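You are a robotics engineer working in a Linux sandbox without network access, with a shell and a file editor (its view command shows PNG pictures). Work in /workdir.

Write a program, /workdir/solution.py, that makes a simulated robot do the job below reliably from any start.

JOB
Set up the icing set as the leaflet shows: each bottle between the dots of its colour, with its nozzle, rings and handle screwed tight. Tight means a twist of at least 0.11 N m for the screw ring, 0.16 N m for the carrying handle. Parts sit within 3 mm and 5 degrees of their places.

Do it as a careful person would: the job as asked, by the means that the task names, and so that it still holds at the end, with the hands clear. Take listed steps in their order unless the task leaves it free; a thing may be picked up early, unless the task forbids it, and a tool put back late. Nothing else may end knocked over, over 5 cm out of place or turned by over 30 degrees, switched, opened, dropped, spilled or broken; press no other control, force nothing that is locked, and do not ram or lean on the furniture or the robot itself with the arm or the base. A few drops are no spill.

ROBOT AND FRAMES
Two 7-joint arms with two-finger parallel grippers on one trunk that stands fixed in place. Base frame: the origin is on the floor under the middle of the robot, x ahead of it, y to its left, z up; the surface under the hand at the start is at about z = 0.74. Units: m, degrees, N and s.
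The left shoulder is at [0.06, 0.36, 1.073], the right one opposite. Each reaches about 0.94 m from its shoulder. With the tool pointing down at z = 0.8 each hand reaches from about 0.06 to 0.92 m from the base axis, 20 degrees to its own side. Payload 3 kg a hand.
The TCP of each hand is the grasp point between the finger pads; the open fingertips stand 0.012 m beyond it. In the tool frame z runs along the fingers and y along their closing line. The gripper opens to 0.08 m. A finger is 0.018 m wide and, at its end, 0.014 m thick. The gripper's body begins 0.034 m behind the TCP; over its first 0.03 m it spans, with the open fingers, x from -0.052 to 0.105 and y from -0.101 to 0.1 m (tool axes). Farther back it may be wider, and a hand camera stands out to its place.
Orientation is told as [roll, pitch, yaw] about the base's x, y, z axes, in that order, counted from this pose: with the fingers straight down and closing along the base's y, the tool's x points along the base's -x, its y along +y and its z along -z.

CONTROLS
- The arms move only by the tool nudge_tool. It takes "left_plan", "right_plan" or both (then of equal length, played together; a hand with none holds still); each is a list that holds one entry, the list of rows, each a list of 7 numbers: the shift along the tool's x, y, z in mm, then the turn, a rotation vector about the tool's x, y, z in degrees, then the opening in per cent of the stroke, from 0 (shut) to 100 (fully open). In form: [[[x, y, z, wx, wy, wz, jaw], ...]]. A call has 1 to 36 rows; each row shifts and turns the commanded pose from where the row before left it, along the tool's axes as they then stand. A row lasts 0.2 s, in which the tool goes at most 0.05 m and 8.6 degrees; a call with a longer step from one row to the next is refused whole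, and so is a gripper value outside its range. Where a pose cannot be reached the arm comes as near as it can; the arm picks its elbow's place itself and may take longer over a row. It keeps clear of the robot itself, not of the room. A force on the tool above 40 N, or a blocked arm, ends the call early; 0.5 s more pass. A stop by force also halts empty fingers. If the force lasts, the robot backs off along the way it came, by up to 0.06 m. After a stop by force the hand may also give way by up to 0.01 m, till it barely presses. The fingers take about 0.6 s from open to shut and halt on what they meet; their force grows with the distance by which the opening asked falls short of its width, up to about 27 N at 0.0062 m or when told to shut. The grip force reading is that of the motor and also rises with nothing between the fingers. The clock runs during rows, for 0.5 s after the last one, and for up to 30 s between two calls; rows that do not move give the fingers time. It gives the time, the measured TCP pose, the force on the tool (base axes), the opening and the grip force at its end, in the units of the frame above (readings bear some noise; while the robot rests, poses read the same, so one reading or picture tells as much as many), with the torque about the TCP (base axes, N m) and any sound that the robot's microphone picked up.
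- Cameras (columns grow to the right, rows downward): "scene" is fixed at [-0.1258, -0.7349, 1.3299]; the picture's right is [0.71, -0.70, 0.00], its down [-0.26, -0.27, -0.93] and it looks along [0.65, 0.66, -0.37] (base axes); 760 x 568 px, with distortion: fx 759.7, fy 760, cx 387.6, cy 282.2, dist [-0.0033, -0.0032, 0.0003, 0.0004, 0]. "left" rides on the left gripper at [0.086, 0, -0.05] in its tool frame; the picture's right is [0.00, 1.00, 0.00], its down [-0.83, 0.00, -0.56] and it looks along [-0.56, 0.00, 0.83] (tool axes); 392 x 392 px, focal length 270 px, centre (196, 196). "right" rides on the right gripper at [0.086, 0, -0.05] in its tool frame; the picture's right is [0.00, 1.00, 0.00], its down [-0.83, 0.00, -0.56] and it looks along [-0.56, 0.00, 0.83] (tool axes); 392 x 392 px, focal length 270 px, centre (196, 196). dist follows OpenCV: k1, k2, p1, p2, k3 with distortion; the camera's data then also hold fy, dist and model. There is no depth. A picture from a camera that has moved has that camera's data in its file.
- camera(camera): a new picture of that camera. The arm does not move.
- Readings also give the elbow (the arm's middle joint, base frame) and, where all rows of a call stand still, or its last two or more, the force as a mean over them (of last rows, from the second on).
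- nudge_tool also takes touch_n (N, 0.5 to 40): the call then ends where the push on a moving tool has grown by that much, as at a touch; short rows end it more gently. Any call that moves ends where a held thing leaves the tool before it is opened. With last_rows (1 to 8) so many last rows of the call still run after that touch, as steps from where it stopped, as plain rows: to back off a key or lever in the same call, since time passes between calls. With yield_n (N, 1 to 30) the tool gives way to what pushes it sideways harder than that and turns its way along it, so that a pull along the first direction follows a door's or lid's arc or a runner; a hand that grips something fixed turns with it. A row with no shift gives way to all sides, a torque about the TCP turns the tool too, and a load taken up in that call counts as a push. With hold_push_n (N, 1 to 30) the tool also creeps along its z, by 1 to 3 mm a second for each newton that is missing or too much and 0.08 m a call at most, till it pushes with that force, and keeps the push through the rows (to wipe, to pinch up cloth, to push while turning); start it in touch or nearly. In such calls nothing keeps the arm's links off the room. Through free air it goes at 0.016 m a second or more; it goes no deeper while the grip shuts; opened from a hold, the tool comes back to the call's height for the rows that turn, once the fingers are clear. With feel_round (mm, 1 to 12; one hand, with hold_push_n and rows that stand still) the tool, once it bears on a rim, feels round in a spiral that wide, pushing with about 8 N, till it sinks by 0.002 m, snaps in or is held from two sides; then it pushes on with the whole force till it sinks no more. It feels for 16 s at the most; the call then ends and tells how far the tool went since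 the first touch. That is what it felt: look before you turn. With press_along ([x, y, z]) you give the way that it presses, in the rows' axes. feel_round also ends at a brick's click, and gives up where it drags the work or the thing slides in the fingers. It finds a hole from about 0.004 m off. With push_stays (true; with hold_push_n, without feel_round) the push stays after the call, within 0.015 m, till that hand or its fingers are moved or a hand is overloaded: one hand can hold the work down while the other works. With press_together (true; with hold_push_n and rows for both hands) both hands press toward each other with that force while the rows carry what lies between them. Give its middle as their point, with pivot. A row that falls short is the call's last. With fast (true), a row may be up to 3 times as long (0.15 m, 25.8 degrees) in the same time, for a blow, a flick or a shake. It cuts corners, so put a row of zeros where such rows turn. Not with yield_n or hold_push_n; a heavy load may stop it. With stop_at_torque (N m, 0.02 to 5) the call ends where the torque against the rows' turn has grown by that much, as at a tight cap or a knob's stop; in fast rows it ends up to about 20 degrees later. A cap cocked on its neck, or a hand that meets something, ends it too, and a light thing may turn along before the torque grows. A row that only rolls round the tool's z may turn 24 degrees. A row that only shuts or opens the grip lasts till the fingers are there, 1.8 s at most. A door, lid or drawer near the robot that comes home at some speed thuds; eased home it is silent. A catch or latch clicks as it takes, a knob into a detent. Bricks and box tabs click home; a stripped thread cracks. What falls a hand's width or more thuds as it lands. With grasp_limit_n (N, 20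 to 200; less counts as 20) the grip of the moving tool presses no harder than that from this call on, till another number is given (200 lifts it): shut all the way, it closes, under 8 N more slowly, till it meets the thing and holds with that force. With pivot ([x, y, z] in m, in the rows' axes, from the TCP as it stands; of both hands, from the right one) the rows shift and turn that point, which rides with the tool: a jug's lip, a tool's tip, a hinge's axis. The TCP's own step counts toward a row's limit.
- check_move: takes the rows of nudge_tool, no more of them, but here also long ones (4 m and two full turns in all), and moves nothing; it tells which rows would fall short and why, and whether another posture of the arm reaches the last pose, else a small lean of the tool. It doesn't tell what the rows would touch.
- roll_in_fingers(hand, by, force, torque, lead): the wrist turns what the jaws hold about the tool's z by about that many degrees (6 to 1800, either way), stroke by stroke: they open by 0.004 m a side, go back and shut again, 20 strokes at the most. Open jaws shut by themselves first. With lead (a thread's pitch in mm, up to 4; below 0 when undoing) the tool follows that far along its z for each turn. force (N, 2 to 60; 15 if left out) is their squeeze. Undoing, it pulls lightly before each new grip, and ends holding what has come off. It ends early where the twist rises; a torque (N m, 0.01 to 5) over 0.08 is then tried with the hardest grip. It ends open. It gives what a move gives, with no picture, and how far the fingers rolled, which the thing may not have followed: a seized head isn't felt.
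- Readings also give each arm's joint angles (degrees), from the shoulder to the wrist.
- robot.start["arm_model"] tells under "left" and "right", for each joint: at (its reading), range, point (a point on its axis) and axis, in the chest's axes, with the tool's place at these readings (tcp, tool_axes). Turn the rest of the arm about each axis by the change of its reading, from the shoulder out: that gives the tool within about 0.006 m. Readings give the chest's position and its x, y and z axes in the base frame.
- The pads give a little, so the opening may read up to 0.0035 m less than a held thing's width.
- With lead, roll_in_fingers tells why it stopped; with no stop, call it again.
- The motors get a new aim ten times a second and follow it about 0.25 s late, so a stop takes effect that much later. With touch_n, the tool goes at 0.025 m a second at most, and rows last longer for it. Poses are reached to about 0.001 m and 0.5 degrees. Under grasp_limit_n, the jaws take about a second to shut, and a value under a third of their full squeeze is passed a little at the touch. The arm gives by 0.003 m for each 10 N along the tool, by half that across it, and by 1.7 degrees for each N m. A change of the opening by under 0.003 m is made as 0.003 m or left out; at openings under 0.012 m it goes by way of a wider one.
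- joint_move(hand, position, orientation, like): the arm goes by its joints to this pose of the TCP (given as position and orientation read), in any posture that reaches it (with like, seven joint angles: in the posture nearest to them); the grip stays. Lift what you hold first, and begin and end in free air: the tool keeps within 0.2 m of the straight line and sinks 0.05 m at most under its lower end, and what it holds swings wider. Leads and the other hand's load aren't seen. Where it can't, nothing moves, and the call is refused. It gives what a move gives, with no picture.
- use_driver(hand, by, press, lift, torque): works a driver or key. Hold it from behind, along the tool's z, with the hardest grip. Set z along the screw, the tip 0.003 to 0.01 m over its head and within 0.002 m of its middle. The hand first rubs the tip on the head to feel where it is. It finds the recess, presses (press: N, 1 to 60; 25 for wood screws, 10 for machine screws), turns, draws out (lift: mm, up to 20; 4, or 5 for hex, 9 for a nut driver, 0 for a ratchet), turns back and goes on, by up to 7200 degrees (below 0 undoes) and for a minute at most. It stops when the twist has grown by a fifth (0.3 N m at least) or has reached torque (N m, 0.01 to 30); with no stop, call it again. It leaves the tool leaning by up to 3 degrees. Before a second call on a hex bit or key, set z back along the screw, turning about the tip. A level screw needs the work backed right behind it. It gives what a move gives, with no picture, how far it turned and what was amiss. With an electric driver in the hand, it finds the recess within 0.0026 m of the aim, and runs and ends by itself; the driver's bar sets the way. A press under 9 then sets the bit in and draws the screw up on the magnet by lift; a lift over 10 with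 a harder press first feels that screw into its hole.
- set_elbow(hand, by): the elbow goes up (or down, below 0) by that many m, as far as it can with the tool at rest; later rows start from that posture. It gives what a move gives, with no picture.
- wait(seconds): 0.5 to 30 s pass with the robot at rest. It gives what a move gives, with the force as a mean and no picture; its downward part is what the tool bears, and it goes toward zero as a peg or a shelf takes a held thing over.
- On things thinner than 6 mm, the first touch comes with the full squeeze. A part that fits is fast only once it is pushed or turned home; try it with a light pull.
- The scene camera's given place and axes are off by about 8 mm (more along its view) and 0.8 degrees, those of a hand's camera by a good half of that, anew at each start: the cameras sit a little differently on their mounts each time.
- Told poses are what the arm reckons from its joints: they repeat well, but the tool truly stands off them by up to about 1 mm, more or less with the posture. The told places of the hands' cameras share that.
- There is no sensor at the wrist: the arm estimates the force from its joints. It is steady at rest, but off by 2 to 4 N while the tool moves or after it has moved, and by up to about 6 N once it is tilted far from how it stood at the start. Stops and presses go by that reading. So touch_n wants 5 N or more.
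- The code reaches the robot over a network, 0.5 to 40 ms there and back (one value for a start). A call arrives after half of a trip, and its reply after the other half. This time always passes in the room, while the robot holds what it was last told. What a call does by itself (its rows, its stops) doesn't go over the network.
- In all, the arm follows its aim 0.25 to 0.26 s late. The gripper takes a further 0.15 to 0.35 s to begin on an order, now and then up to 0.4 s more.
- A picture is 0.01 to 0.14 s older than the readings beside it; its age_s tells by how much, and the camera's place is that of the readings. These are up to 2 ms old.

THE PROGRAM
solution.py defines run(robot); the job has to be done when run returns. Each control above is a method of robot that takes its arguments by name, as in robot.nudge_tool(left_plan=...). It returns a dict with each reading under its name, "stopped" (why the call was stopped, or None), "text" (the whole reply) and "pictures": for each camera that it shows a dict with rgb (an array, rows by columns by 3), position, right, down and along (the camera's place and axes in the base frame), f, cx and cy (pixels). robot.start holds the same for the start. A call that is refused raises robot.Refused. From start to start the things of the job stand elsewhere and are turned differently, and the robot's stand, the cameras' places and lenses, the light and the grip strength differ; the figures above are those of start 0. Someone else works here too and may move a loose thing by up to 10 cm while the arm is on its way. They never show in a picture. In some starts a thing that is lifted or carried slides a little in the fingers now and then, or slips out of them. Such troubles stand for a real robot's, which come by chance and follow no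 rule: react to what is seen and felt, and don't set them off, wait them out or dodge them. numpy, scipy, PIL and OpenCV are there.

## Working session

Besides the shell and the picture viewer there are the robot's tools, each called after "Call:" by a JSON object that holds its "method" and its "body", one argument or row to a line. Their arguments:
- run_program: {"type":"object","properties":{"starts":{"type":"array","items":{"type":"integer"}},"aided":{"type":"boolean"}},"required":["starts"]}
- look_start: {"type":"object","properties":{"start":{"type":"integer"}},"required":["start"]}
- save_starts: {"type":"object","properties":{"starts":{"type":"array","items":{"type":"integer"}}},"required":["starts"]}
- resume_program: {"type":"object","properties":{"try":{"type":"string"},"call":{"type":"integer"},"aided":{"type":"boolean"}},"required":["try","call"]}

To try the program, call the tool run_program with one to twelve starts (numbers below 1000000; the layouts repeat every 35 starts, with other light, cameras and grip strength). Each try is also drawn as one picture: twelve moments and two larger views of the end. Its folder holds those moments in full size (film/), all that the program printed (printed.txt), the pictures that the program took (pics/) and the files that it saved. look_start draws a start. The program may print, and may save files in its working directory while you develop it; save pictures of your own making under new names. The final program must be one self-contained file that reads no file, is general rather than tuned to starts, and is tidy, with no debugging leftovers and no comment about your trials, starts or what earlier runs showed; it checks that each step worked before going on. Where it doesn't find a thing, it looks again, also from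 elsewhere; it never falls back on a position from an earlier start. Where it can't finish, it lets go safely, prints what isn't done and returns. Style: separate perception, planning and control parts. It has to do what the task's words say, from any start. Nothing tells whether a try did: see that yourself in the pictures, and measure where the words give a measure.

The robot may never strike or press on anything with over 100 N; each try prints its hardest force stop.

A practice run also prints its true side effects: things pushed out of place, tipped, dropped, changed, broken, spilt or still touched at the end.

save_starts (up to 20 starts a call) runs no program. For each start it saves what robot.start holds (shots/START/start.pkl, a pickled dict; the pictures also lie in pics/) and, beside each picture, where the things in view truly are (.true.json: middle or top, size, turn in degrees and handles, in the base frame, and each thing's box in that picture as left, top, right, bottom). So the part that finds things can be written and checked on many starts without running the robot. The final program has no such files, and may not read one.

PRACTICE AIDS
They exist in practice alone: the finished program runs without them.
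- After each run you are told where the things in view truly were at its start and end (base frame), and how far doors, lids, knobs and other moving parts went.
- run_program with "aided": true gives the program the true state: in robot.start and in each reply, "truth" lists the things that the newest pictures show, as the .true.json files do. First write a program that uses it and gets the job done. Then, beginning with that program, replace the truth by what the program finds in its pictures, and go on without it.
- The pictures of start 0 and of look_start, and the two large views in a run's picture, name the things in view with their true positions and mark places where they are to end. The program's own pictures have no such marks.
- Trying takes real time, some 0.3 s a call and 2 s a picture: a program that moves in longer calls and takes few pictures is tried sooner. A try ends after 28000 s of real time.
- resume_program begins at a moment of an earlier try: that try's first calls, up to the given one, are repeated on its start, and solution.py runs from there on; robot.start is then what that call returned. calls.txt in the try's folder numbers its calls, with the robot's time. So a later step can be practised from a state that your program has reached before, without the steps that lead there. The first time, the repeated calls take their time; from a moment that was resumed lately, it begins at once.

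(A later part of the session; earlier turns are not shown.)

```bash
cd /workdir; ls; wc -l src/*.py; cat build.sh; ls runs | tail -5; free -m
```

```text
J
L
S
build.sh
dev
mont.py
pics
runs
shots
solution.py
src
src_v1
src_v2
src_v3
src_v4
src_v5
src_v6
src_v7
src_v8
start0
view
   140 src/p0_head.py
   122 src/p1_view.py
   114 src/p2_shapes.py
    74 src/p3_fit.py
   125 src/p4_caddy.py
   462 src/p5_find.py
   529 src/p6_plan.py
   726 src/p7_ctrl.py
  2292 total
#!/bin/bash
cd /workdir; cat src/p*.py > solution.py
if [ "$1" != final ]; then cat dev/tail.py >> solution.py; [ -n "$1" ] && cat dev/$1 >> solution.py; fi
python -c "compile(open('/workdir/solution.py').read(),'s','exec')" && wc -l solution.py
024_start98
024_start99
025_start101
026_start96
027_start0
               total        used        free      shared  buff/cache   available
Mem:            3984         365        3578          13         275        3618
Swap:              0           0           0
```

```bash
cd /workdir; cat src/p0_head.py src/p1_view.py src/p2_shapes.py src/p3_fit.py
```

```text
"""Sets up the icing set: bottles into the caddy, nozzles into the bottles, rings and handle screwed tight.

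The file has three parts. Perception finds the things in the hand cameras' pictures, planning chooses hands,
grasps and paths, and control moves the arms and checks every step. Units are metres and degrees.
"""
import itertools
from collections import Counter
from contextlib import suppress
from functools import cache, partial

import cv2
import numpy as np
from scipy import ndimage
from scipy.optimize import least_squares
from scipy.spatial import ConvexHull, KDTree
from scipy.spatial.transform import Rotation

# The set, as its leaflet shows it. COLOURS runs anticlockwise round the caddy.
COLOURS = ("pink", "green", "chocolate")
NOZZLE_FOR = {"pink": "gold", "green": "blue", "chocolate": "silver"}
TABLE = 0.740
CADDY_RADIUS, CADDY_HEIGHT = 0.095, 0.035
POCKET_CIRCLE, POCKET_FLOOR, POCKET_HALF = 0.055, 0.010, 0.023
DOT_RADIUS, DOT_CIRCLE, DOT_SPREAD, DOT_HEIGHT = 0.007, 0.072, 29.0, 0.0355
RACK_HEIGHT, RACK_HOLES, RACK_PEG, SPIGOT = 0.014, (-0.085, -0.030, 0.025), 0.083, 0.007
LEAFLET_WIDTH = 0.42
NECK_TOP, RING_START, RING_SEAT, HANDLE_START = 0.098, 0.0955, 0.089, 0.005

# The robot.
SIDES = {"left": 1, "right": -1}
OTHER = {"left": "right", "right": "left"}
STROKE = 0.08
PAD_CORNER = np.array([0.009, 0.0093, 0.009])
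CAMERA_PLACE, CAMERA_PITCH = np.array([0.086, 0.0, -0.05]), 34.0
TOOL_DOWN = np.diag([-1.0, 1.0, -1.0])
UP = np.array([0.0, 0.0, 1.0])


# ----------------------------------------------------------------------------------------------------------------
# Geometry
# ----------------------------------------------------------------------------------------------------------------

def vec(*values):
    return np.array(values, float)


def unit(v):
    return v / max(np.linalg.norm(v), 1e-12)


def turn(axis, degrees):
    return Rotation.from_rotvec(unit(np.asarray(axis, float)) * np.radians(degrees)).as_matrix()


def turn_between(a, b):
    """The rotation vector of the shortest turn from one direction to another."""
    return unit(np.cross(a, b)) * np.radians(angle_between(a, b))


def aligning(a, b):
    """The shortest turn from one direction to another."""
    return Rotation.from_rotvec(turn_between(a, b)).as_matrix()


def angle_between(a, b):
    return np.degrees(np.arccos(np.clip(unit(a) @ unit(b), -1, 1)))


def heading(degrees):
    return vec(np.cos(np.radians(degrees)), np.sin(np.radians(degrees)), 0)


def bearing(v):
    return np.degrees(np.arctan2(v[1], v[0]))


def wrap(degrees, period=360):
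    return (degrees + period / 2) % period - period / 2


def ramp(x, low, high):
    return np.clip((x - low) / (high - low), 0, 1)


def circle(radius, z, n=32):
    t = np.arange(n) * 2 * np.pi / n
    return np.c_[radius * np.cos(t), radius * np.sin(t), np.full(n, z)]


def box(x, y, z):
    return np.stack(np.meshgrid(x, y, z, indexing="ij"), -1).reshape(-1, 3).astype(float)


def block_distance(blocks, points, reach=0.035):
    """The least signed distance between boxes (low corner, high corner) and points, up to reach."""
    least = reach
    for low, high in blocks:
        close = points[((points > low - least) & (points < high + least)).all(1)]
        if len(close):
            beyond = np.maximum(low - close, close - high)
            least = min(least, (np.linalg.norm(np.maximum(beyond, 0), axis=1) + np.minimum(beyond.max(1), 0)).min())
    return least


class Pose:
    """A rigid placement: origin p and axes R (columns)."""

    def __init__(self, p, R=np.eye(3)):
        self.p, self.R = np.array(p, float), np.array(R, float)

    def __matmul__(self, other):
        if isinstance(other, Pose):
            return Pose(self.p + self.R @ other.p, self.R @ other.R)
        return np.asarray(other) @ self.R.T + self.p

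    def inverse(self):
        return Pose(-self.R.T @ self.p, self.R.T)

    def shifted(self, d):
        return Pose(self.p + d, self.R)

    def backed(self, distance):
        return self.shifted(-distance * self.axis)

    def gap(self, other):
        """Distance and angle to another pose."""
        return np.linalg.norm(other.p - self.p), np.degrees(Rotation.from_matrix(self.R.T @ other.R).magnitude())

    @property
    def axis(self):
        return self.R[:, 2]


def small_pose(x):
    return Pose(x[:3], Rotation.from_rotvec(x[3:6]).as_matrix())


# ----------------------------------------------------------------------------------------------------------------
# Perception
# ----------------------------------------------------------------------------------------------------------------

def sample(image, uv):
    """Bilinear lookup of an image at an array of (column, row) positions."""
    uv = np.asarray(uv, np.float32)
    flat = uv.reshape(-1, 2)
    padded = np.zeros((-(-len(flat) // 256) * 256, 2), np.float32)
    padded[:len(flat)] = flat
    out = cv2.remap(image, padded.reshape(-1, 256, 2), None, cv2.INTER_LINEAR, borderMode=cv2.BORDER_REPLICATE)
    return out.reshape((-1,) + image.shape[2:])[:len(flat)].reshape(uv.shape[:-1] + image.shape[2:])


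def hull(uv):
    return cv2.convexHull(uv.astype(np.float32), returnPoints=False).ravel()


def depth_inside(polygon, uv):
    """Signed distance of points from the border of a convex polygon, positive inside."""
    edge = np.roll(polygon, -1, 0) - polygon
    inward = np.c_[-edge[:, 1], edge[:, 0]] / np.maximum(np.linalg.norm(edge, axis=1), 1e-9)[:, None]
    return ((uv[:, None] - polygon) * inward).sum(-1).min(1)


def local_contrast(light):
    """How far each pixel's brightness stands off its surroundings."""
    coarse = cv2.medianBlur(np.uint8(np.clip(128 + 60 * light, 0, 255)), 31)
    return np.abs(light - (coarse - 128.0) / 60)


# Each rule takes log brightness, redness and yellowness beyond redness, all relative to the table top.
COLOUR_RULES = {
    "table": lambda light, red, tint: ramp(np.hypot(red, red + tint), 0.12, 0.06),
    "pink": lambda light, red, tint: ramp(tint, -0.15, -0.28) * ramp(red, 0.25, 0.4),
    "green": lambda light, red, tint: ramp(tint, 0.15, 0.3) * ramp(red, 0.08, -0.02),
    "chocolate": lambda light, red, tint: ramp(red, 0.14, 0.28) * ramp(abs(tint), 0.2, 0.1) * ramp(light, -0.2, -0.5),
    "blue": lambda light, red, tint: ramp(red + tint, -0.15, -0.35),
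    "gold": lambda light, red, tint: ramp(tint, 0.4, 0.65),
    "silver": lambda light, red, tint: np.maximum(
        ramp(local_contrast(light), 0.08, 0.25) * ramp(abs(tint - 0.1), 0.4, 0.25) * ramp(red + tint, -0.2, -0.1),
        0.6 * ramp(abs(red - 0.25), 0.2, 0.1) * ramp(abs(tint - 0.05), 0.18, 0.1) * ramp(light, -0.1, -0.3)),
    "wood": lambda light, red, tint: ramp(red, 0.22, 0.3) * ramp(abs(tint - 0.28), 0.22, 0.14),
    "white": lambda light, red, tint: (ramp(abs(red - 0.17), 0.12, 0.07) * ramp(abs(tint - 0.04), 0.12, 0.06)
                                       * ramp(light, -0.6, -0.2)),
}


class View:
    """One picture of a hand camera, with its geometry and the maps that the finders work on."""

    def __init__(self, picture, tool, opening, mount):
        self.rgb = picture["rgb"].astype(np.float32)
        self.focal = picture["f"]
        self.centre = vec(picture["cx"], picture["cy"]) - 0.5
        u, _, v = np.linalg.svd(np.array([picture["right"], picture["down"], picture["along"]]).T)
        self.told = Pose(picture["position"], u @ v)
        self.tool, self.opening = tool, opening
        self.remount(mount)

        log = np.log(cv2.GaussianBlur(self.rgb, (0, 0), 0.8) + 6)
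        self.tone = np.dstack([log.mean(2), log[..., 0] - log[..., 1], log[..., :2].mean(2) - log[..., 2]])
        self.tone -= self.table_tone()
        self.colour_maps = {}

        smooth = cv2.GaussianBlur(self.rgb, (0, 0), 0.7)
        mixed = smooth @ np.array([[0.33, 1.2, 0.6], [0.34, -1.2, 0.6], [0.33, 0, -1.2]], np.float32)
        level = cv2.GaussianBlur(self.rgb.mean(2), (0, 0), 5)[..., None] + 25
        self.gx = cv2.Sobel(mixed, cv2.CV_32F, 1, 0, ksize=1) / (2 * level)
        self.gy = cv2.Sobel(mixed, cv2.CV_32F, 0, 1, ksize=1) / (2 * level)
        xx, yy, xy = ((a * b).sum(2) for a, b in ((self.gx, self.gx), (self.gy, self.gy), (self.gx, self.gy)))
        grain = np.dstack([xx - yy, 2 * xy]) / (xx + yy + 0.03 ** 2)[..., None]
        self.edges = (xx + yy) / (xx + yy + 0.04 ** 2)
        self.grains = [cv2.GaussianBlur(grain, (0, 0), blur) for blur in (1.0, 1.4, 2.2)]

    def remount(self, mount):
        self.camera = self.told @ small_pose(mount)
        self.free = np.zeros(self.rgb.shape[:2], np.uint8)
        self.free[2:-2, 2:-2] = 1
        for body in finger_bodies(-1, self.opening) + finger_bodies(1, self.opening):
            uv = self.project(self.tool @ body)
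            polygon = np.round(uv[hull(uv)]).astype(np.int32)
            cv2.fillConvexPoly(self.free, polygon, 0)
            cv2.polylines(self.free, [polygon], True, 0, 8)

    def table_tone(self):
        """The colour of the blue table top, against which all other colours are judged."""
        tones = self.tone[::3, ::3][self.free[::3, ::3] > 0]
        cool = tones[:, 1] + tones[:, 2]
        return np.median(tones[cool < np.percentile(cool, 20) + 0.15], 0)

    def shows(self, colour):
        """How well each pixel matches a named colour, from 0 to 1."""
        if colour not in self.colour_maps:
            light, red, yellow = np.moveaxis(self.tone, 2, 0)
            self.colour_maps[colour] = COLOUR_RULES[colour](light, red, yellow - red).astype(np.float32)
        return self.colour_maps[colour]

    def project(self, points, camera=None):
        camera = camera or self.camera
        q = (points - camera.p) @ camera.R
        return q[..., :2] / np.maximum(q[..., 2:], 0.005) * self.focal + self.centre

    def sample_shifted(self, image, points, shifts):
        """Looks up an image at the places of some points (columns) under each of some shifts (rows)."""
        points, shifts = (np.float32(v @ self.camera.R).T for v in (points - self.camera.p, shifts))
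        x, y, z = (shift[:, None] + point for shift, point in zip(shifts, points))
        scale = np.float32(self.focal) / np.maximum(z, 0.005)
        column, row = np.float32(self.centre)
        return cv2.remap(image, x * scale + column, y * scale + row, cv2.INTER_LINEAR, borderMode=cv2.BORDER_REPLICATE)

    def sees(self, uv):
        return sample(self.free, uv) > 0

    def in_sight(self, points, blockers=()):
        """Which points lie in the picture, behind neither the fingers nor any of some (shape, pose) pairs."""
        visible = self.sees(self.project(points))
        for shape, pose in blockers:
            if visible.any():
                back = pose.inverse()
                visible[visible] = ~shape.hides(back @ self.camera.p, back @ points[visible])
        return visible

    def pixel_size(self, point):
        return max((point - self.camera.p) @ self.camera.axis, 0.02) / self.focal


def finger_bodies(side, opening):
    """The pad and the shank of one finger as convex bodies in the tool frame."""
    pad = np.vstack([box((-0.009, 0.009), (0, 0.014), (0.010,)), box((-0.009, 0.009), (0, 0.017), (-0.009,))])
    shank = np.vstack([box((-0.011, 0.011), (0.008, 0.018), (-0.006,)), box((-0.016, 0.016), (0.018, 0.05), (-0.034,))])
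    return [(body + vec(0, opening / 2, 0)) * vec(1, side, 1) for body in (pad, shank)]


def rounded_square(half, corner, z):
    t = np.radians([0, 30, 60, 90])
    arc = np.c_[half - corner + corner * np.cos(t), half - corner + corner * np.sin(t), np.full(4, z)]
    return np.vstack([arc @ turn(UP, 90 * k).T for k in range(4)])


def revolved(*profile):
    """A convex body of revolution from (height, radius) pairs in millimetres."""
    return np.vstack([circle(r / 1000, z / 1000) for z, r in profile])


def skin_of(body, planes, step):
    """Points spread over the surface of a convex body."""
    axes = [np.linspace(a, b, int((b - a) / step) + 2) for a, b in zip(body.min(0), body.max(0))]
    points = np.stack(np.meshgrid(*axes), -1).reshape(-1, 3)
    beyond = points @ planes[:, :3].T + planes[:, 3]
    depth, face = beyond.max(1), beyond.argmax(1)
    return (points - depth[:, None] * planes[face, :3])[np.abs(depth) < step / 2]


class Shape:
    """Convex bodies stacked along z, each with a material, and flat rims (body, loop, facing up or down)."""

    def __init__(self, bodies, materials, rims=(), step=0.004):
        self.bodies, self.materials, self.rims = bodies, materials, rims
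        self.points = np.vstack(bodies)
        self.height = self.points[:, 2].max()
        self.middle = vec(0, 0, self.height / 2)
        self.radius = np.linalg.norm(self.points - self.middle, axis=1).max()
        self.planes = [np.unique(ConvexHull(body).equations.round(6), axis=0) for body in bodies]
        self.boxes = np.array([(body.min(0), body.max(0)) for body in bodies])
        self.skin = np.vstack([skin_of(body, planes, step) for body, planes in zip(bodies, self.planes)])

    def hides(self, eye, points, margin=0.0012):
        """Which sight lines from an eye to some points pass through the shape; all in the shape's frame."""
        rays = points - eye
        rays *= 1 - 2 * margin / np.linalg.norm(rays, axis=1, keepdims=True)
        share = np.clip(rays @ (self.middle - eye) / (rays * rays).sum(1), 0, 1)
        near = np.linalg.norm(eye + share[:, None] * rays - self.middle, axis=1) < self.radius + margin
        hidden = np.zeros(len(points), bool)
        for planes in self.planes if near.any() else ():
            first, last = (p @ planes[:, :3].T + planes[:, 3] - margin for p in (eye, eye + rays[near]))
            crossing = first / (first - last + 1e-12)
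            enter = np.where(first > 0, np.where(last > 0, 2, crossing), 0).max(1)
            leave = np.where((first <= 0) & (last > 0), crossing, 1).min(1)
            hidden[near] |= enter < leave
        return hidden

    def encloses(self, points, margin=0.003):
        """Which points, in the shape's frame, lie well inside it."""
        return np.any([(points @ planes[:, :3].T + planes[:, 3]).max(1) < -margin for planes in self.planes], 0)

    def outline(self, pose, view, spacing=2.0):
        """Points of the visible edges in the shape's frame, with their normals in the picture."""
        eye = (pose.inverse() @ view.camera.p)[2]
        loops = [(k, body[hull(view.project(pose @ body))]) for k, body in enumerate(self.bodies)]
        polygons = [view.project(pose @ loop) for _, loop in loops]
        loops += [(k, rim) for k, rim, facing in self.rims if (eye - rim[0, 2]) * facing > 0]
        points, normals = [], []
        for index, (k, loop) in enumerate(loops):
            loop = np.vstack([loop, loop[:1]])
            uv = view.project(pose @ loop)
            edge = np.diff(uv, axis=0)
            length = np.r_[0, np.cumsum(np.linalg.norm(edge, axis=1) + 1e-9)]
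            at = np.linspace(0, length[-1], int(np.clip(length[-1] / spacing, 8, 150)), endpoint=False)
            i = np.searchsorted(length, at, side="right") - 1
            share = ((at - length[i]) / (length[i + 1] - length[i]))[:, None]
            spot = loop[i] + share * (loop[i + 1] - loop[i])
            spot_uv = view.project(pose @ spot)
            keep = (index < len(polygons)) | (depth_inside(polygons[k], spot_uv) > 0.7)
            for j, polygon in enumerate(polygons):
                in_front = eye > self.boxes[j, 0, 2] if j > k else eye < self.boxes[j, 1, 2]
                if j != k and (in_front or self.materials[j] == self.materials[k]):
                    keep &= depth_inside(polygon, spot_uv) < (0.3 if in_front else 0.8)
            points.append(spot[keep])
            normals.append((edge[i][:, ::-1] * vec(1, -1) / (length[i + 1] - length[i])[:, None])[keep])
        return np.vstack(points), np.vstack(normals)


# The caddy's pockets and dots in its own frame, in the order of COLOURS, two dots to a pocket.
POCKETS = [Pose(POCKET_CIRCLE * heading(120 * k) + POCKET_FLOOR * UP, turn(UP, 120 * k)) for k in range(3)]
DOTS = np.array([DOT_CIRCLE * heading(120 * k + side * DOT_SPREAD) + DOT_HEIGHT * UP
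                 for k in range(3) for side in (-1, 1)])

BOTTLE = Shape(
    [np.vstack([rounded_square(0.0217, 0.005, 0.0005), rounded_square(0.0217, 0.005, 0.0727),
                rounded_square(0.020, 0.005, 0.0788), rounded_square(0.0138, 0.008, 0.085)]),
     revolved((85, 12.45), (98.2, 12.45))],
    ["body", "white"], [(1, revolved((98.2, 8.9)), 1), (1, revolved((98.2, 12.45)), 1)])
RING = Shape([revolved((0, 16.45), (15.5, 16.45))], ["white"],
             [(0, revolved((15.5, 9.05)), 1), (0, revolved((15.5, 16.45)), 1),
              (0, revolved((0, 12.5)), -1), (0, revolved((0, 16.45)), -1)])
NOZZLE = Shape([revolved((0, 8), (7, 8)), revolved((7, 12), (9, 12)), revolved((9, 8.4), (19.5, 8.4), (40.8, 3))],
               ["body"] * 3)
HANDLE = Shape([revolved((0, 12), (3, 12), (20, 7), (21, 5)), revolved((21, 5), (112, 5)),
                revolved((112, 7), (118, 16.1), (137, 16.1), (140, 13.2))], ["steel", "steel", "wood"])
RACK = Shape([box((-0.110, 0.110), (-0.028, 0.028), (0, RACK_HEIGHT))], ["wood"], step=0.005)
PEG = Shape([revolved((0, 3.5), (12, 3.5))], ["wood"])
LEAFLET = Shape([np.vstack([box((x,), (-LEAFLET_WIDTH / 2, LEAFLET_WIDTH / 2), (z,))
                            for x, z in ((0, 0), (0.135, 0.265), (0.195, 0))])], ["card"], step=0.014)
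CADDY = Shape([np.vstack([circle(CADDY_RADIUS, z, 64) for z in (0, CADDY_HEIGHT)]), revolved((35, 4), (49, 4))],
              ["marble", "steel"],
              [(0, dot + circle(DOT_RADIUS, 0), 1) for dot in DOTS]
              + [(0, pocket @ rounded_square(POCKET_HALF, 0.0002, CADDY_HEIGHT - POCKET_FLOOR), 1) for pocket in POCKETS],
              step=0.008)


def edge_candidates(view, uv, normals, reach):
    """Offsets and strengths of the three clearest edges along each normal."""
    steps = np.arange(-reach - 0.5, reach + 0.6, 0.5)
    tangents = normals[:, ::-1] * vec(-1, 1)
    grid = (uv[:, None, None] + normals[:, None, None] * steps[:, None, None]
            + tangents[:, None, None] * vec(-1, 0, 1)[:, None])
    gx, gy = sample(view.gx, grid).mean(2), sample(view.gy, grid).mean(2)
    across, along = (np.linalg.norm(gx * d[:, :1, None] + gy * d[:, 1:, None], axis=2) for d in (normals, tangents))
    across = ndimage.gaussian_filter1d(across, 1.0, axis=1, mode="nearest")
    left, middle, right = across[:, :-2], across[:, 1:-1], across[:, 2:]
    clear = np.maximum(middle - along[:, 1:-1], 0) * (middle > left) * (middle >= right)
    offsets = steps[1:-1] + 0.25 * (right - left) / np.maximum(2 * middle - left - right, 1e-6)
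    best = np.argsort(-clear, axis=1)[:, :3]
    clear = np.take_along_axis(clear, best, 1)
    return np.take_along_axis(offsets, best, 1), clear / (clear + 0.04) * (clear > 0.008)


class Fit:
    """A pose found from pictures, with the share of its outline that edges confirm and the share in view."""

    def __init__(self, pose, support, seen):
        self.pose, self.support, self.seen = pose, support, seen


def fit_outline(shape, start, views, spread, reach=4.0, pivot=None, axes=np.eye(3), blockers=(), held=False,
                above=-1.0):
    """Moves a shape until its outline lies on the pictures' edges.

    spread holds how far it may shift along (m) and turn about (degrees) the given axes; edges behind the
    blockers are left out, and only those above a height on the shape count toward the support.
    """
    scale = np.r_[spread[:3], np.radians(spread[3:])]
    middle = start @ shape.middle if pivot is None else pivot

    def posed(x):
        R = Rotation.from_rotvec(axes @ (x[3:] * scale[3:])).as_matrix()
        return Pose(middle + axes @ (x[:3] * scale[:3]) + R @ (start.p - middle), R @ start.R)

    x = np.zeros(6)
    support = seen = 0.0
    for width in (reach, max(reach / 2, 2.0), 2.0):
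        pose, slopes, offsets, strengths, telling, total = posed(x), [], [], [], [], 0
        for view in views:
            points, normals = shape.outline(pose, view)
            uv = view.project(pose @ points)
            keep = ((uv > 2) & (uv < len(view.rgb) - 3)).all(1) if held else view.in_sight(pose @ points, blockers)
            total += len(keep)
            if keep.sum() < 5:
                continue
            points, normals, uv = points[keep], normals[keep], uv[keep]
            slopes.append(np.array([((view.project(posed(x + d) @ points) - uv) * normals).sum(1) / 0.01
                                    for d in np.eye(6) * 0.01]).T)
            offset, strength = edge_candidates(view, uv, normals, width)
            offsets.append(offset)
            strengths.append(strength)
            telling += list(points[:, 2] > above)
        if not slopes:
            return Fit(start, 0.0, 0.0)
        J, offset, strength = np.vstack(slopes), np.vstack(offsets), np.vstack(strengths)
        step = np.zeros(6)
        for sigma in np.geomspace(width * 0.6, 0.6, 8):
            miss = offset - (J @ step)[:, None]
            weight = strength * np.exp(-0.5 * (miss / sigma) ** 2)
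            weight /= weight.sum(1, keepdims=True) + 0.15
            trust = 0.5 / (sigma + 0.4) ** 2
            step = np.linalg.solve(trust * J.T @ (J * weight.sum(1)[:, None]) + np.eye(6),
                                   trust * J.T @ (weight * offset).sum(1) - x)
        x = x + step
        miss = offset - (J @ step)[:, None]
        confirmed = (np.minimum(strength / 0.45, 1) * np.exp(-0.5 * (miss / 0.9) ** 2)).max(1)
        support, seen = confirmed[telling].sum() / max(sum(telling), 0.25 * len(J)), len(J) / total
    return Fit(posed(x), support, seen)
```

```bash
cd /workdir; cat src/p4_caddy.py; sed -n 1,260p src/p5_find.py
```

```text
def table_grid(z, step, x=(0.26, 0.94), y=(-0.56, 0.72)):
    xs, ys = np.meshgrid(np.arange(*x, step), np.arange(*y, step), indexing="ij")
    return np.dstack([xs, ys, np.full_like(xs, z)])


def masked_mean(values, mask, kernel):
    """Local mean of a map over the cells that were seen, and the share of the kernel that was seen."""
    kernel = kernel.astype(np.float32) / kernel.sum()
    total, share = (cv2.filter2D(m.astype(np.float32), -1, kernel, borderType=cv2.BORDER_CONSTANT)
                    for m in (values * mask, mask))
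    return total / np.maximum(share, 1e-3), share


def match_dots(view, caddy, turns, reach):
    """The placement near a guess at which the six dots show their colours best, and its score."""
    offsets = np.arange(-reach, reach + 1e-6, 0.002)
    shifts = np.array([[a, b, 0] for a in offsets for b in offsets])
    best = (caddy, -1.0)
    for angle in turns:
        trial = Pose(caddy.p, turn(UP, angle) @ caddy.R)
        dots = (trial @ DOTS + shifts[:, None])[:, :, None]
        step = (sample(view.tone, view.project(dots + circle(0.003, 0, 5))).mean(2)
                - np.median(sample(view.tone, view.project(dots + circle(0.011, 0, 9))), 2))
        shown = np.c_[step[:, :2, 1] / 0.3, -step[:, 2:4, 1] / 0.2, -step[:, 4:, 0] / 0.7]
        score = (np.clip(shown, -0.5, 1) * view.sees(view.project(dots[:, :, 0]))).mean(1)
        if score.max() > best[1]:
            best = (trial.shifted(shifts[score.argmax()]), score.max())
    return best


def find_caddy(views):
    """Looks for a pale disc of the caddy's size that carries the six dots."""
    grid = table_grid(TABLE + CADDY_HEIGHT, 0.003)
    radius = np.hypot(*np.mgrid[-40:41, -40:41]) * 0.003 - CADDY_RADIUS
    best = (None, 0.45)
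    for view in views:
        uv = view.project(grid)
        tone, seen = sample(view.tone, uv), view.sees(uv)
        pale = np.clip((tone[..., 1] + tone[..., 2]) / 0.3, 0, 1) * (tone[..., 0] > -0.4)
        inner, _ = masked_mean(pale, seen, (radius < 0) & (radius > -0.015))
        outer, share = masked_mean(pale, seen, (radius > 0) & (radius < 0.015))
        score = (inner - outer) * (share > 0.5)
        if score.max() > 0.25:
            centre = grid.reshape(-1, 3)[score.argmax()]
            found = match_dots(view, Pose(vec(*centre[:2], TABLE)), np.arange(0, 360, 4), 0.006)
            best = max(best, found, key=lambda f: f[1])
    return best[0]


def dot_centres(view, caddy):
    """Sub-pixel picture positions of those dots that show whole, by index."""
    radii, ring = np.arange(0.003, 0.0101, 0.0002), circle(1, 0)
    design = np.c_[np.ones(len(ring)), ring[:, :2]]
    found = {}
    for index, dot in enumerate(caddy @ DOTS):
        if not view.sees(view.project(dot + 0.009 * ring)).all():
            continue
        for _ in range(4):
            spokes = sample(view.rgb, view.project(dot + ring[:, None] * radii[:, None]))
            outside = spokes[:, -4:].mean(1)[:, None]
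            contrast = spokes[:, :3].mean((0, 1)) - outside
            share = ((spokes - outside) * contrast).sum(2) / ((contrast ** 2).sum(2) + 1)
            extent = np.clip(share, -0.1, 1.1).sum(1) * 0.0002 + 0.0029
            weight = np.ones(len(ring))
            for _ in range(6):
                x = np.linalg.lstsq(design * weight[:, None], extent * weight, rcond=None)[0]
                weight = 1 / np.hypot(1, (design @ x - extent) / 0.0003)
            dot = dot + vec(x[1], x[2], 0)
        if abs(x[0] - DOT_RADIUS) < 0.001 and np.median(np.abs(design @ x - extent)) < 0.0004:
            found[index] = view.project(dot)
    return found


def pad_corners(view):
    """The outer tip corner of each dark finger pad: its place on the tool and in the picture."""
    offsets = np.arange(-120, 121) * 0.0001
    zs, ys = np.meshgrid(offsets, offsets, indexing="ij")
    corners = []
    for side in (-1, 1):
        corner = (PAD_CORNER + vec(0, view.opening / 2, 0)) * vec(1, side, 1)
        plane = corner + np.dstack([0 * ys, side * ys, zs])
        patch = cv2.GaussianBlur(sample(view.rgb, view.project(view.tool @ plane)).mean(2), (0, 0), 3)
        along_z, along_y = np.gradient(patch)
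        side_edge = np.roll(ndimage.uniform_filter1d(along_y, 70, axis=0), 45, 0)
        tip_edge = np.roll(ndimage.uniform_filter1d(along_z, 60, axis=1), 45, 1)
        score = (np.maximum(side_edge, 0) * np.maximum(tip_edge, 0))[80:161, 80:161]
        if score.max() > 0.3:
            spot = plane[80:161, 80:161].reshape(-1, 3)[score.argmax()]
            corners.append((view.tool @ corner, view.project(view.tool @ spot)))
    return corners


def adjust(views, dots, corners, caddy, mount):
    """Least squares for the caddy's placement and the camera's mount, from dots and pad corners."""
    def unpack(x):
        return Pose(caddy.p + x[:3], turn(UP, np.degrees(x[3])) @ caddy.R), mount + x[4:]

    def residuals(x):
        placed, trial = unpack(x)
        parts = [[(placed.p[2] - TABLE) / 0.002], trial / vec(0.015, 0.015, 0.03, 0.025, 0.025, 0.025)]
        for view, found, tips in zip(views, dots, corners):
            camera = view.told @ small_pose(trial)
            parts += [view.project(placed @ DOTS[i], camera) - uv for i, uv in found.items()]
            parts += [0.5 * (view.project(point, camera) - uv) for point, uv in tips]
        return np.concatenate(parts)

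    result = least_squares(residuals, np.zeros(10), loss="soft_l1", f_scale=0.5, x_scale=1e-3)
    return *unpack(result.x), np.median(np.abs(result.fun))


def calibrate(views, caddy):
    """Finds how the camera sits on its hand from several views of the caddy and of the finger pads."""
    matches = [match_dots(view, caddy, (-3, 0, 3), 0.026) for view in views]
    dots = [dot_centres(view, match) if score > 0.4 else {} for view, (match, score) in zip(views, matches)]
    corners, mount, error = [[] for _ in views], np.zeros(6), np.inf
    for _ in range(3):
        if sum(len(found) for found in dots) < 5:
            return None
        caddy, mount, error = adjust(views, dots, corners, caddy, mount)
        for view in views:
            view.remount(mount)
        dots, corners = [dot_centres(view, caddy) for view in views], [pad_corners(view) for view in views]
    return (mount, caddy) if error < 0.6 and sum(len(found) >= 4 for found in dots) >= 3 else None


def find_table(views, known=np.empty((0, 2))):
    """The outline of the blue table top, as a convex polygon that takes in the part of it that is known already."""
    grid = table_grid(TABLE, 0.006, x=(0.2, 1.2), y=(-0.8, 0.9))
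    blue = np.max([sample(view.shows("table"), view.project(grid)) * view.sees(view.project(grid))
                   for view in views], 0) > 0.7
    labels, _ = ndimage.label(ndimage.binary_opening(blue, iterations=3))
    cells = np.vstack([known, grid[labels == 1 + np.bincount(labels.ravel(), minlength=2)[1:].argmax()][:, :2]])
    return cells[hull(cells)]


def find_leaflet(views):
    """The middle of the leaflet's foot edge, with x pointing behind it: a pale strip with table before it."""
    step = 0.004
    grid = table_grid(TABLE, step, x=(0.45, 1.05))
    uvs = [view.project(grid) for view in views]
    table, pale = (np.max([sample(view.shows(c), uv) * view.sees(uv) for view, uv in zip(views, uvs)], 0)
                   for c in ("table", "white"))
    evidence = (pale * (1 - table) - table).astype(np.float32)
    cells = np.dstack([*np.mgrid[-64:65, -64:65] * step, np.zeros((129, 129))])
    best = (0.35, None)
    for direction in range(-44, 45, 2):
        behind, aside, _ = np.moveaxis(cells @ turn(UP, direction), 2, 0)
        board = (behind > 0) & (behind < 0.024) & (abs(aside) < LEAFLET_WIDTH / 2)
        around = (behind > -0.016) & (behind < 0.024) & (abs(aside) < LEAFLET_WIDTH / 2 + 0.03) & ~board
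        kernel = (board / board.sum() - around / around.sum()) / 2
        score = cv2.filter2D(evidence, -1, kernel.astype(np.float32), borderType=cv2.BORDER_CONSTANT)
        if score.max() > best[0]:
            best = (score.max(), Pose(grid.reshape(-1, 3)[score.argmax()], turn(UP, direction)))
    return best[1]


class Kind:
    """What a sort of part looks like and how it can come to rest.

    patch holds points of its coloured portion and size that portion's radius; rests holds, for each way of
    resting, the tilt, the height of the patch's middle and the headings that look different. Upright comes first.
    spins holds the turns about its own axis that look different.
    """

    def __init__(self, name, shape, patch, size, rests, spins=(0,)):
        self.name, self.shape, self.patch, self.size, self.rests, self.spins = name, shape, patch, size, rests, spins
        self.middle = vec(0, 0, patch[:, 2].mean())

    def resting(self, middle, tilt, direction):
        R = turn(UP, direction) @ turn((0, 1, 0), tilt)
        return Pose(middle - R @ self.middle, R)


KINDS = {kind.name: kind for kind in (
    Kind("bottle", BOTTLE, box((-0.014, 0, 0.014), (-0.014, 0, 0.014), (0.05, 0.06, 0.07)), 0.022,
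         [(0, 0.06, range(0, 90, 10)), (90, 0.022, range(0, 360, 10))], (0, 30, 60)),
    Kind("ring", RING, circle(0.0145, 0.0077, 12), 0.016,
         [(0, 0.0077, (0,)), (180, 0.0077, (0,)), (90, 0.0164, range(0, 360, 15))]),
    Kind("nozzle", NOZZLE, np.vstack([circle(0.004, z, 6) for z in (0.012, 0.018, 0.024)]), 0.010,
         [(0, 0.018, (0,)), (106, 0.009, range(0, 360, 15))]),
    Kind("handle", HANDLE, np.vstack([circle(0.009, z, 8) for z in (0.122, 0.128, 0.134)]), 0.015,
         [(0, 0.128, (0,))] + [(tilt, 0.016, range(0, 360, 6)) for tilt in (87.5, 94, 81)]),
    Kind("rack", RACK, box(np.linspace(-0.1, 0.1, 9), (-0.02, 0.02), (RACK_HEIGHT,)), 0.09,
         [(0, RACK_HEIGHT, range(0, 180, 4))]))}


def agreement(views, cues, points):
    """The summed and the number of the views' cues at some points; a cue is a picture with NaN where it says nothing."""
    values = np.array([sample(cue, view.project(points)) for view, cue in zip(views, cues)])
    return np.nansum(values, 0), np.isfinite(values).sum(0)


def level_spots(views, cues, z, size):
    """The places at one height where the views' cues agree on a patch of some size, best first."""
    step = 0.003
    grid = table_grid(z, step)
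    total, count = agreement(views, cues, grid)
    agreed = (total / np.maximum(count, 1)) ** 2
    n = int(size / step) + 1
    radius = np.hypot(*np.mgrid[-2 * n:2 * n + 1, -2 * n:2 * n + 1]) * step / size
    inner, share = masked_mean(agreed, count > 0, radius <= 1)
    outer, _ = masked_mean(agreed, count > 0, (radius > 1.4) & (radius < 2))
    score = cv2.GaussianBlur((inner - 0.8 * outer) * ramp(share, 0.2, 0.6), (0, 0), 1.0)
    peaks = (score == ndimage.maximum_filter(score, 2 * n + 1)) & (score > 0.05)
    return grid[peaks][np.argsort(-score[peaks])]


def space_spots(views, cues, near, size):
    """The places in the space round a point where the views' cues agree on a patch of some size, best first."""
    step = size / 4
    span, heights = np.arange(-0.2, 0.2, step), np.arange(0, 0.19, step)
    grid = np.stack(np.meshgrid(*map(np.float32, (near[0] + span, near[1] + span, TABLE + heights)), copy=False), -1)
    slices = (agreement(views, cues, points) for points in grid)
    agreed = np.array([(total / np.maximum(count, 2)) ** 2 for total, count in slices], np.float32)
    inner, outer = (ndimage.gaussian_filter(agreed, blur, mode="constant") for blur in (2, 6))
    score = inner - 0.8 * outer
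    peaks = (score == ndimage.maximum_filter(score, 9)) & (score > 0.04)
    return grid[peaks][np.argsort(-score[peaks])]


def best_shift(shape, pose, views, shifts, coarseness=0):
    """Of some shifts, the one at which a shape's outline runs best along the pictures' edges, as (score, pose)."""
    total, count = np.zeros(len(shifts)), 30
    for view in views:
        points, normals = shape.outline(pose, view, 3.0 + coarseness)
        keep = view.in_sight(pose @ points)
        if keep.any():
            nx, ny = normals[keep].T
            grain = view.sample_shifted(view.grains[coarseness], pose @ points[keep], shifts)
            total += grain.reshape(len(shifts), -1) @ np.float32(np.c_[nx * nx - ny * ny, 2 * nx * ny]).ravel()
            count += keep.sum()
    return total.max() / count, pose.shifted(shifts[total.argmax()])


def slide_outline(shape, pose, views, reach):
    """Slides a shape level with the table to where it suits the pictures best."""
    step = max(1.2 * min(view.pixel_size(pose.p) for view in views), reach / 12)
    offsets = np.arange(-(reach // step), reach // step + 1) * step
    return best_shift(shape, pose, views, box(offsets, offsets, (0,)))


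def float_outline(shape, pose, views, reach, coarseness):
    """Shifts a shape above the table to where it suits the pictures best, and farthest along their lines of sight."""
    rays = np.array([unit(pose @ shape.middle - view.camera.p) for view in views])
    firmness, axes = np.linalg.eigh(1.05 * np.eye(3) - rays.T @ rays / len(rays))
    offsets = np.linspace(-reach, reach, 11)
    shifts = box(offsets, offsets, offsets) / np.sqrt(firmness) @ axes.T
    shifts = shifts[shifts[:, 2] > TABLE - 0.003 - (pose @ shape.points)[:, 2].min()]
    return best_shift(shape, pose, views, shifts, coarseness) if len(shifts) else (-1.0, pose)


def tumble(kind, spot, views):
    """The few poses, of any attitude, in which a part with its coloured patch near a spot suits the pictures best."""
    def ranked(poses, reach, coarseness, count):
        floated = [float_outline(kind.shape, pose, views, reach, coarseness) for pose in poses]
        return [pose for _, pose in sorted(floated, key=lambda f: -f[0])[:count]]

    def nudged(pose, step):
        for angles in box((-step, 0, step), (-step, 0, step), (-2 * step, 0, 2 * step) if kind.spins[1:] else (0,)):
            R = Rotation.from_rotvec(angles, degrees=True).as_matrix()
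            yield pose @ Pose(kind.middle - R @ kind.middle, R)

    poses = [kind.resting(spot, tilt, direction) @ Pose(0 * UP, turn(UP, spin))
             for tilt in range(0, 181, 15) for spin in kind.spins
             for direction in np.linspace(0, 360, int(24 * np.sin(np.radians(tilt))) + 1, endpoint=False)]
    poses = ranked(poses, kind.size, 2, 8)
    poses += ranked([pose @ Pose(2 * kind.shape.middle, turn((0, 1, 0), 180)) for pose in poses[:4]], kind.size, 2, 4)
    for step, reach, coarseness, count in ((7.5, kind.size / 2.5, 1, 6), (3.7, kind.size / 6, 0, 4)):
        poses = ranked([ranked(nudged(pose, step), reach, coarseness, 1)[0] for pose in poses], reach, coarseness, count)
    return poses


def is_upright(pose):
    return pose.axis[2] > 0.97


def share_in_sight(shape, pose, view, blockers=()):
    return view.in_sight(pose @ shape.skin[::7], blockers).mean()


def best_views(shape, pose, views, blockers, count=3):
    """The few views that show a thing at a pose most fully and closely."""
    rated = [(share_in_sight(shape, pose, view, blockers), view) for view in views]
    rated.sort(key=lambda r: -r[0] ** 3 / r[1].pixel_size(pose.p))
    return [view for share, view in rated if share > 0.2][:count]


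def fit_held(part, grip, view):
    """Fits a part in the fingers, allowing for a slide downward or along the fingers."""
    guess = view.tool @ grip
    sag = unit(-UP + view.tool.R[:, 1] * view.tool.R[2, 1])
    fits = [fit_outline(part.shape, guess.shifted(sag * slide), [view], vec(0.001, 0.0006, 0.0015, 0.4, 1.5, 0.7),
                        7.0, view.tool.p, view.tool.R, held=True) for slide in (0, 0.004, 0.008, -0.004)]
    return max(zip(fits, (0.03, 0, 0, -0.03)), key=lambda f: f[0].support + f[1])[0]


class Part:
    """One loose thing.

    pose is None while its place is unknown, and last_seen then tells where to look first; seated is set once it
    is in its place in the set; close_views holds the pictures in which a fallen part was measured; misses counts
    the grasps that failed on it.
    """

    def __init__(self, kind, colour):
        self.kind, self.shape, self.colour = KINDS[kind], KINDS[kind].shape, colour
        self.name = f"{colour} {kind}" if kind in ("bottle", "nozzle") else kind
        self.pose, self.last_seen, self.seated = None, None, False
        self.close_views, self.misses = [], Counter()

    @property
    def middle(self):
        return self.pose @ self.kind.middle

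    def lose(self):
        self.last_seen = self.middle if self.pose else self.last_seen
        self.pose, self.seated, self.close_views = None, False, []


class Scene:
    """Where everything is believed to be."""

    HINTED, SEEN, FOUND, CERTAIN, BEYOND_DOUBT = 0.33, 0.45, 0.5, 0.76, 0.88

    def __init__(self):
        self.caddy = self.leaflet = self.table = None
        self.rack, self.handle = Part("rack", "wood"), Part("handle", "chocolate")
        self.bottles = {colour: Part("bottle", colour) for colour in COLOURS}
        self.nozzles = {colour: Part("nozzle", NOZZLE_FOR[colour]) for colour in COLOURS}
        self.rings = [Part("ring", "white") for _ in COLOURS]
        self.parts = [*self.bottles.values(), self.handle, *self.rings, *self.nozzles.values()]

    def others(self, part):
        return [other for other in self.parts if other is not part and other.pose is not None]

    def solids(self, without=None):
        """All known things but one, as (shape, pose) pairs."""
        things = [(part.shape, part.pose) for part in self.parts + [self.rack] if part is not without]
        things += [(shape, pose) for shape, pose in ((CADDY, self.caddy), (LEAFLET, self.leaflet)) if shape is not without]
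        return [(shape, pose) for shape, pose in things if pose is not None]

    def on_rack(self, along, height):
        """The two places that a point of the rack may have, as the rack may stand either way round."""
        return [Pose(self.rack.pose @ vec(way * along, 0, height)) for way in (1, -1) if self.rack.pose]

    def pocket(self, colour):
        return self.caddy @ POCKETS[COLOURS.index(colour)]

    def on_neck(self, colour, height):
        return Pose(self.bottles[colour].pose @ (height * UP))

    def on_stud(self, height):
        return Pose(self.caddy @ ((CADDY_HEIGHT + height) * UP))

    def on_table(self, point, margin=0.0):
        behind, aside, _ = self.leaflet.inverse() @ point
        hidden = behind > -margin and abs(aside) < LEAFLET_WIDTH / 2 + margin
        return not hidden and depth_inside(self.table, point[None, :2])[0] > margin

    def floor_under(self, point):
        """The height above the table of the surface that a thing at this point would rest on."""
        if np.linalg.norm((point - self.caddy.p)[:2]) < CADDY_RADIUS:
            return CADDY_HEIGHT
        if self.rack.pose is not None and (np.abs(self.rack.pose.inverse() @ point) < (0.110, 0.028, 1)).all():
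            return RACK_HEIGHT
        return 0.0

    def sockets(self, part):
        """The poses in which the rack, the caddy or a bottle holds a part."""
        necks = [colour for colour, bottle in self.bottles.items() if bottle.seated]
        return {"rack": [],
                "bottle": [self.pocket(colour) for colour in COLOURS],
                "ring": [self.on_neck(colour, height) for colour in necks for height in (RING_START, RING_SEAT)],
                "nozzle": [hole for along in RACK_HOLES for hole in self.on_rack(along, RACK_HEIGHT - SPIGOT)]
                + [self.on_neck(colour, NECK_TOP - SPIGOT) for colour in necks],
                "handle": self.on_rack(RACK_PEG, RACK_HEIGHT) + [self.on_stud(HANDLE_START), self.on_stud(0)]
                }[part.kind.name]

    def refit(self, part, pose, views, height_slack=0.0007):
        """Fits a part near a pose; the support counts for less the less of it shows.

        A bare neck looks like a nozzle's flange, so only the cone tells that a nozzle is on a bottle.
        """
```

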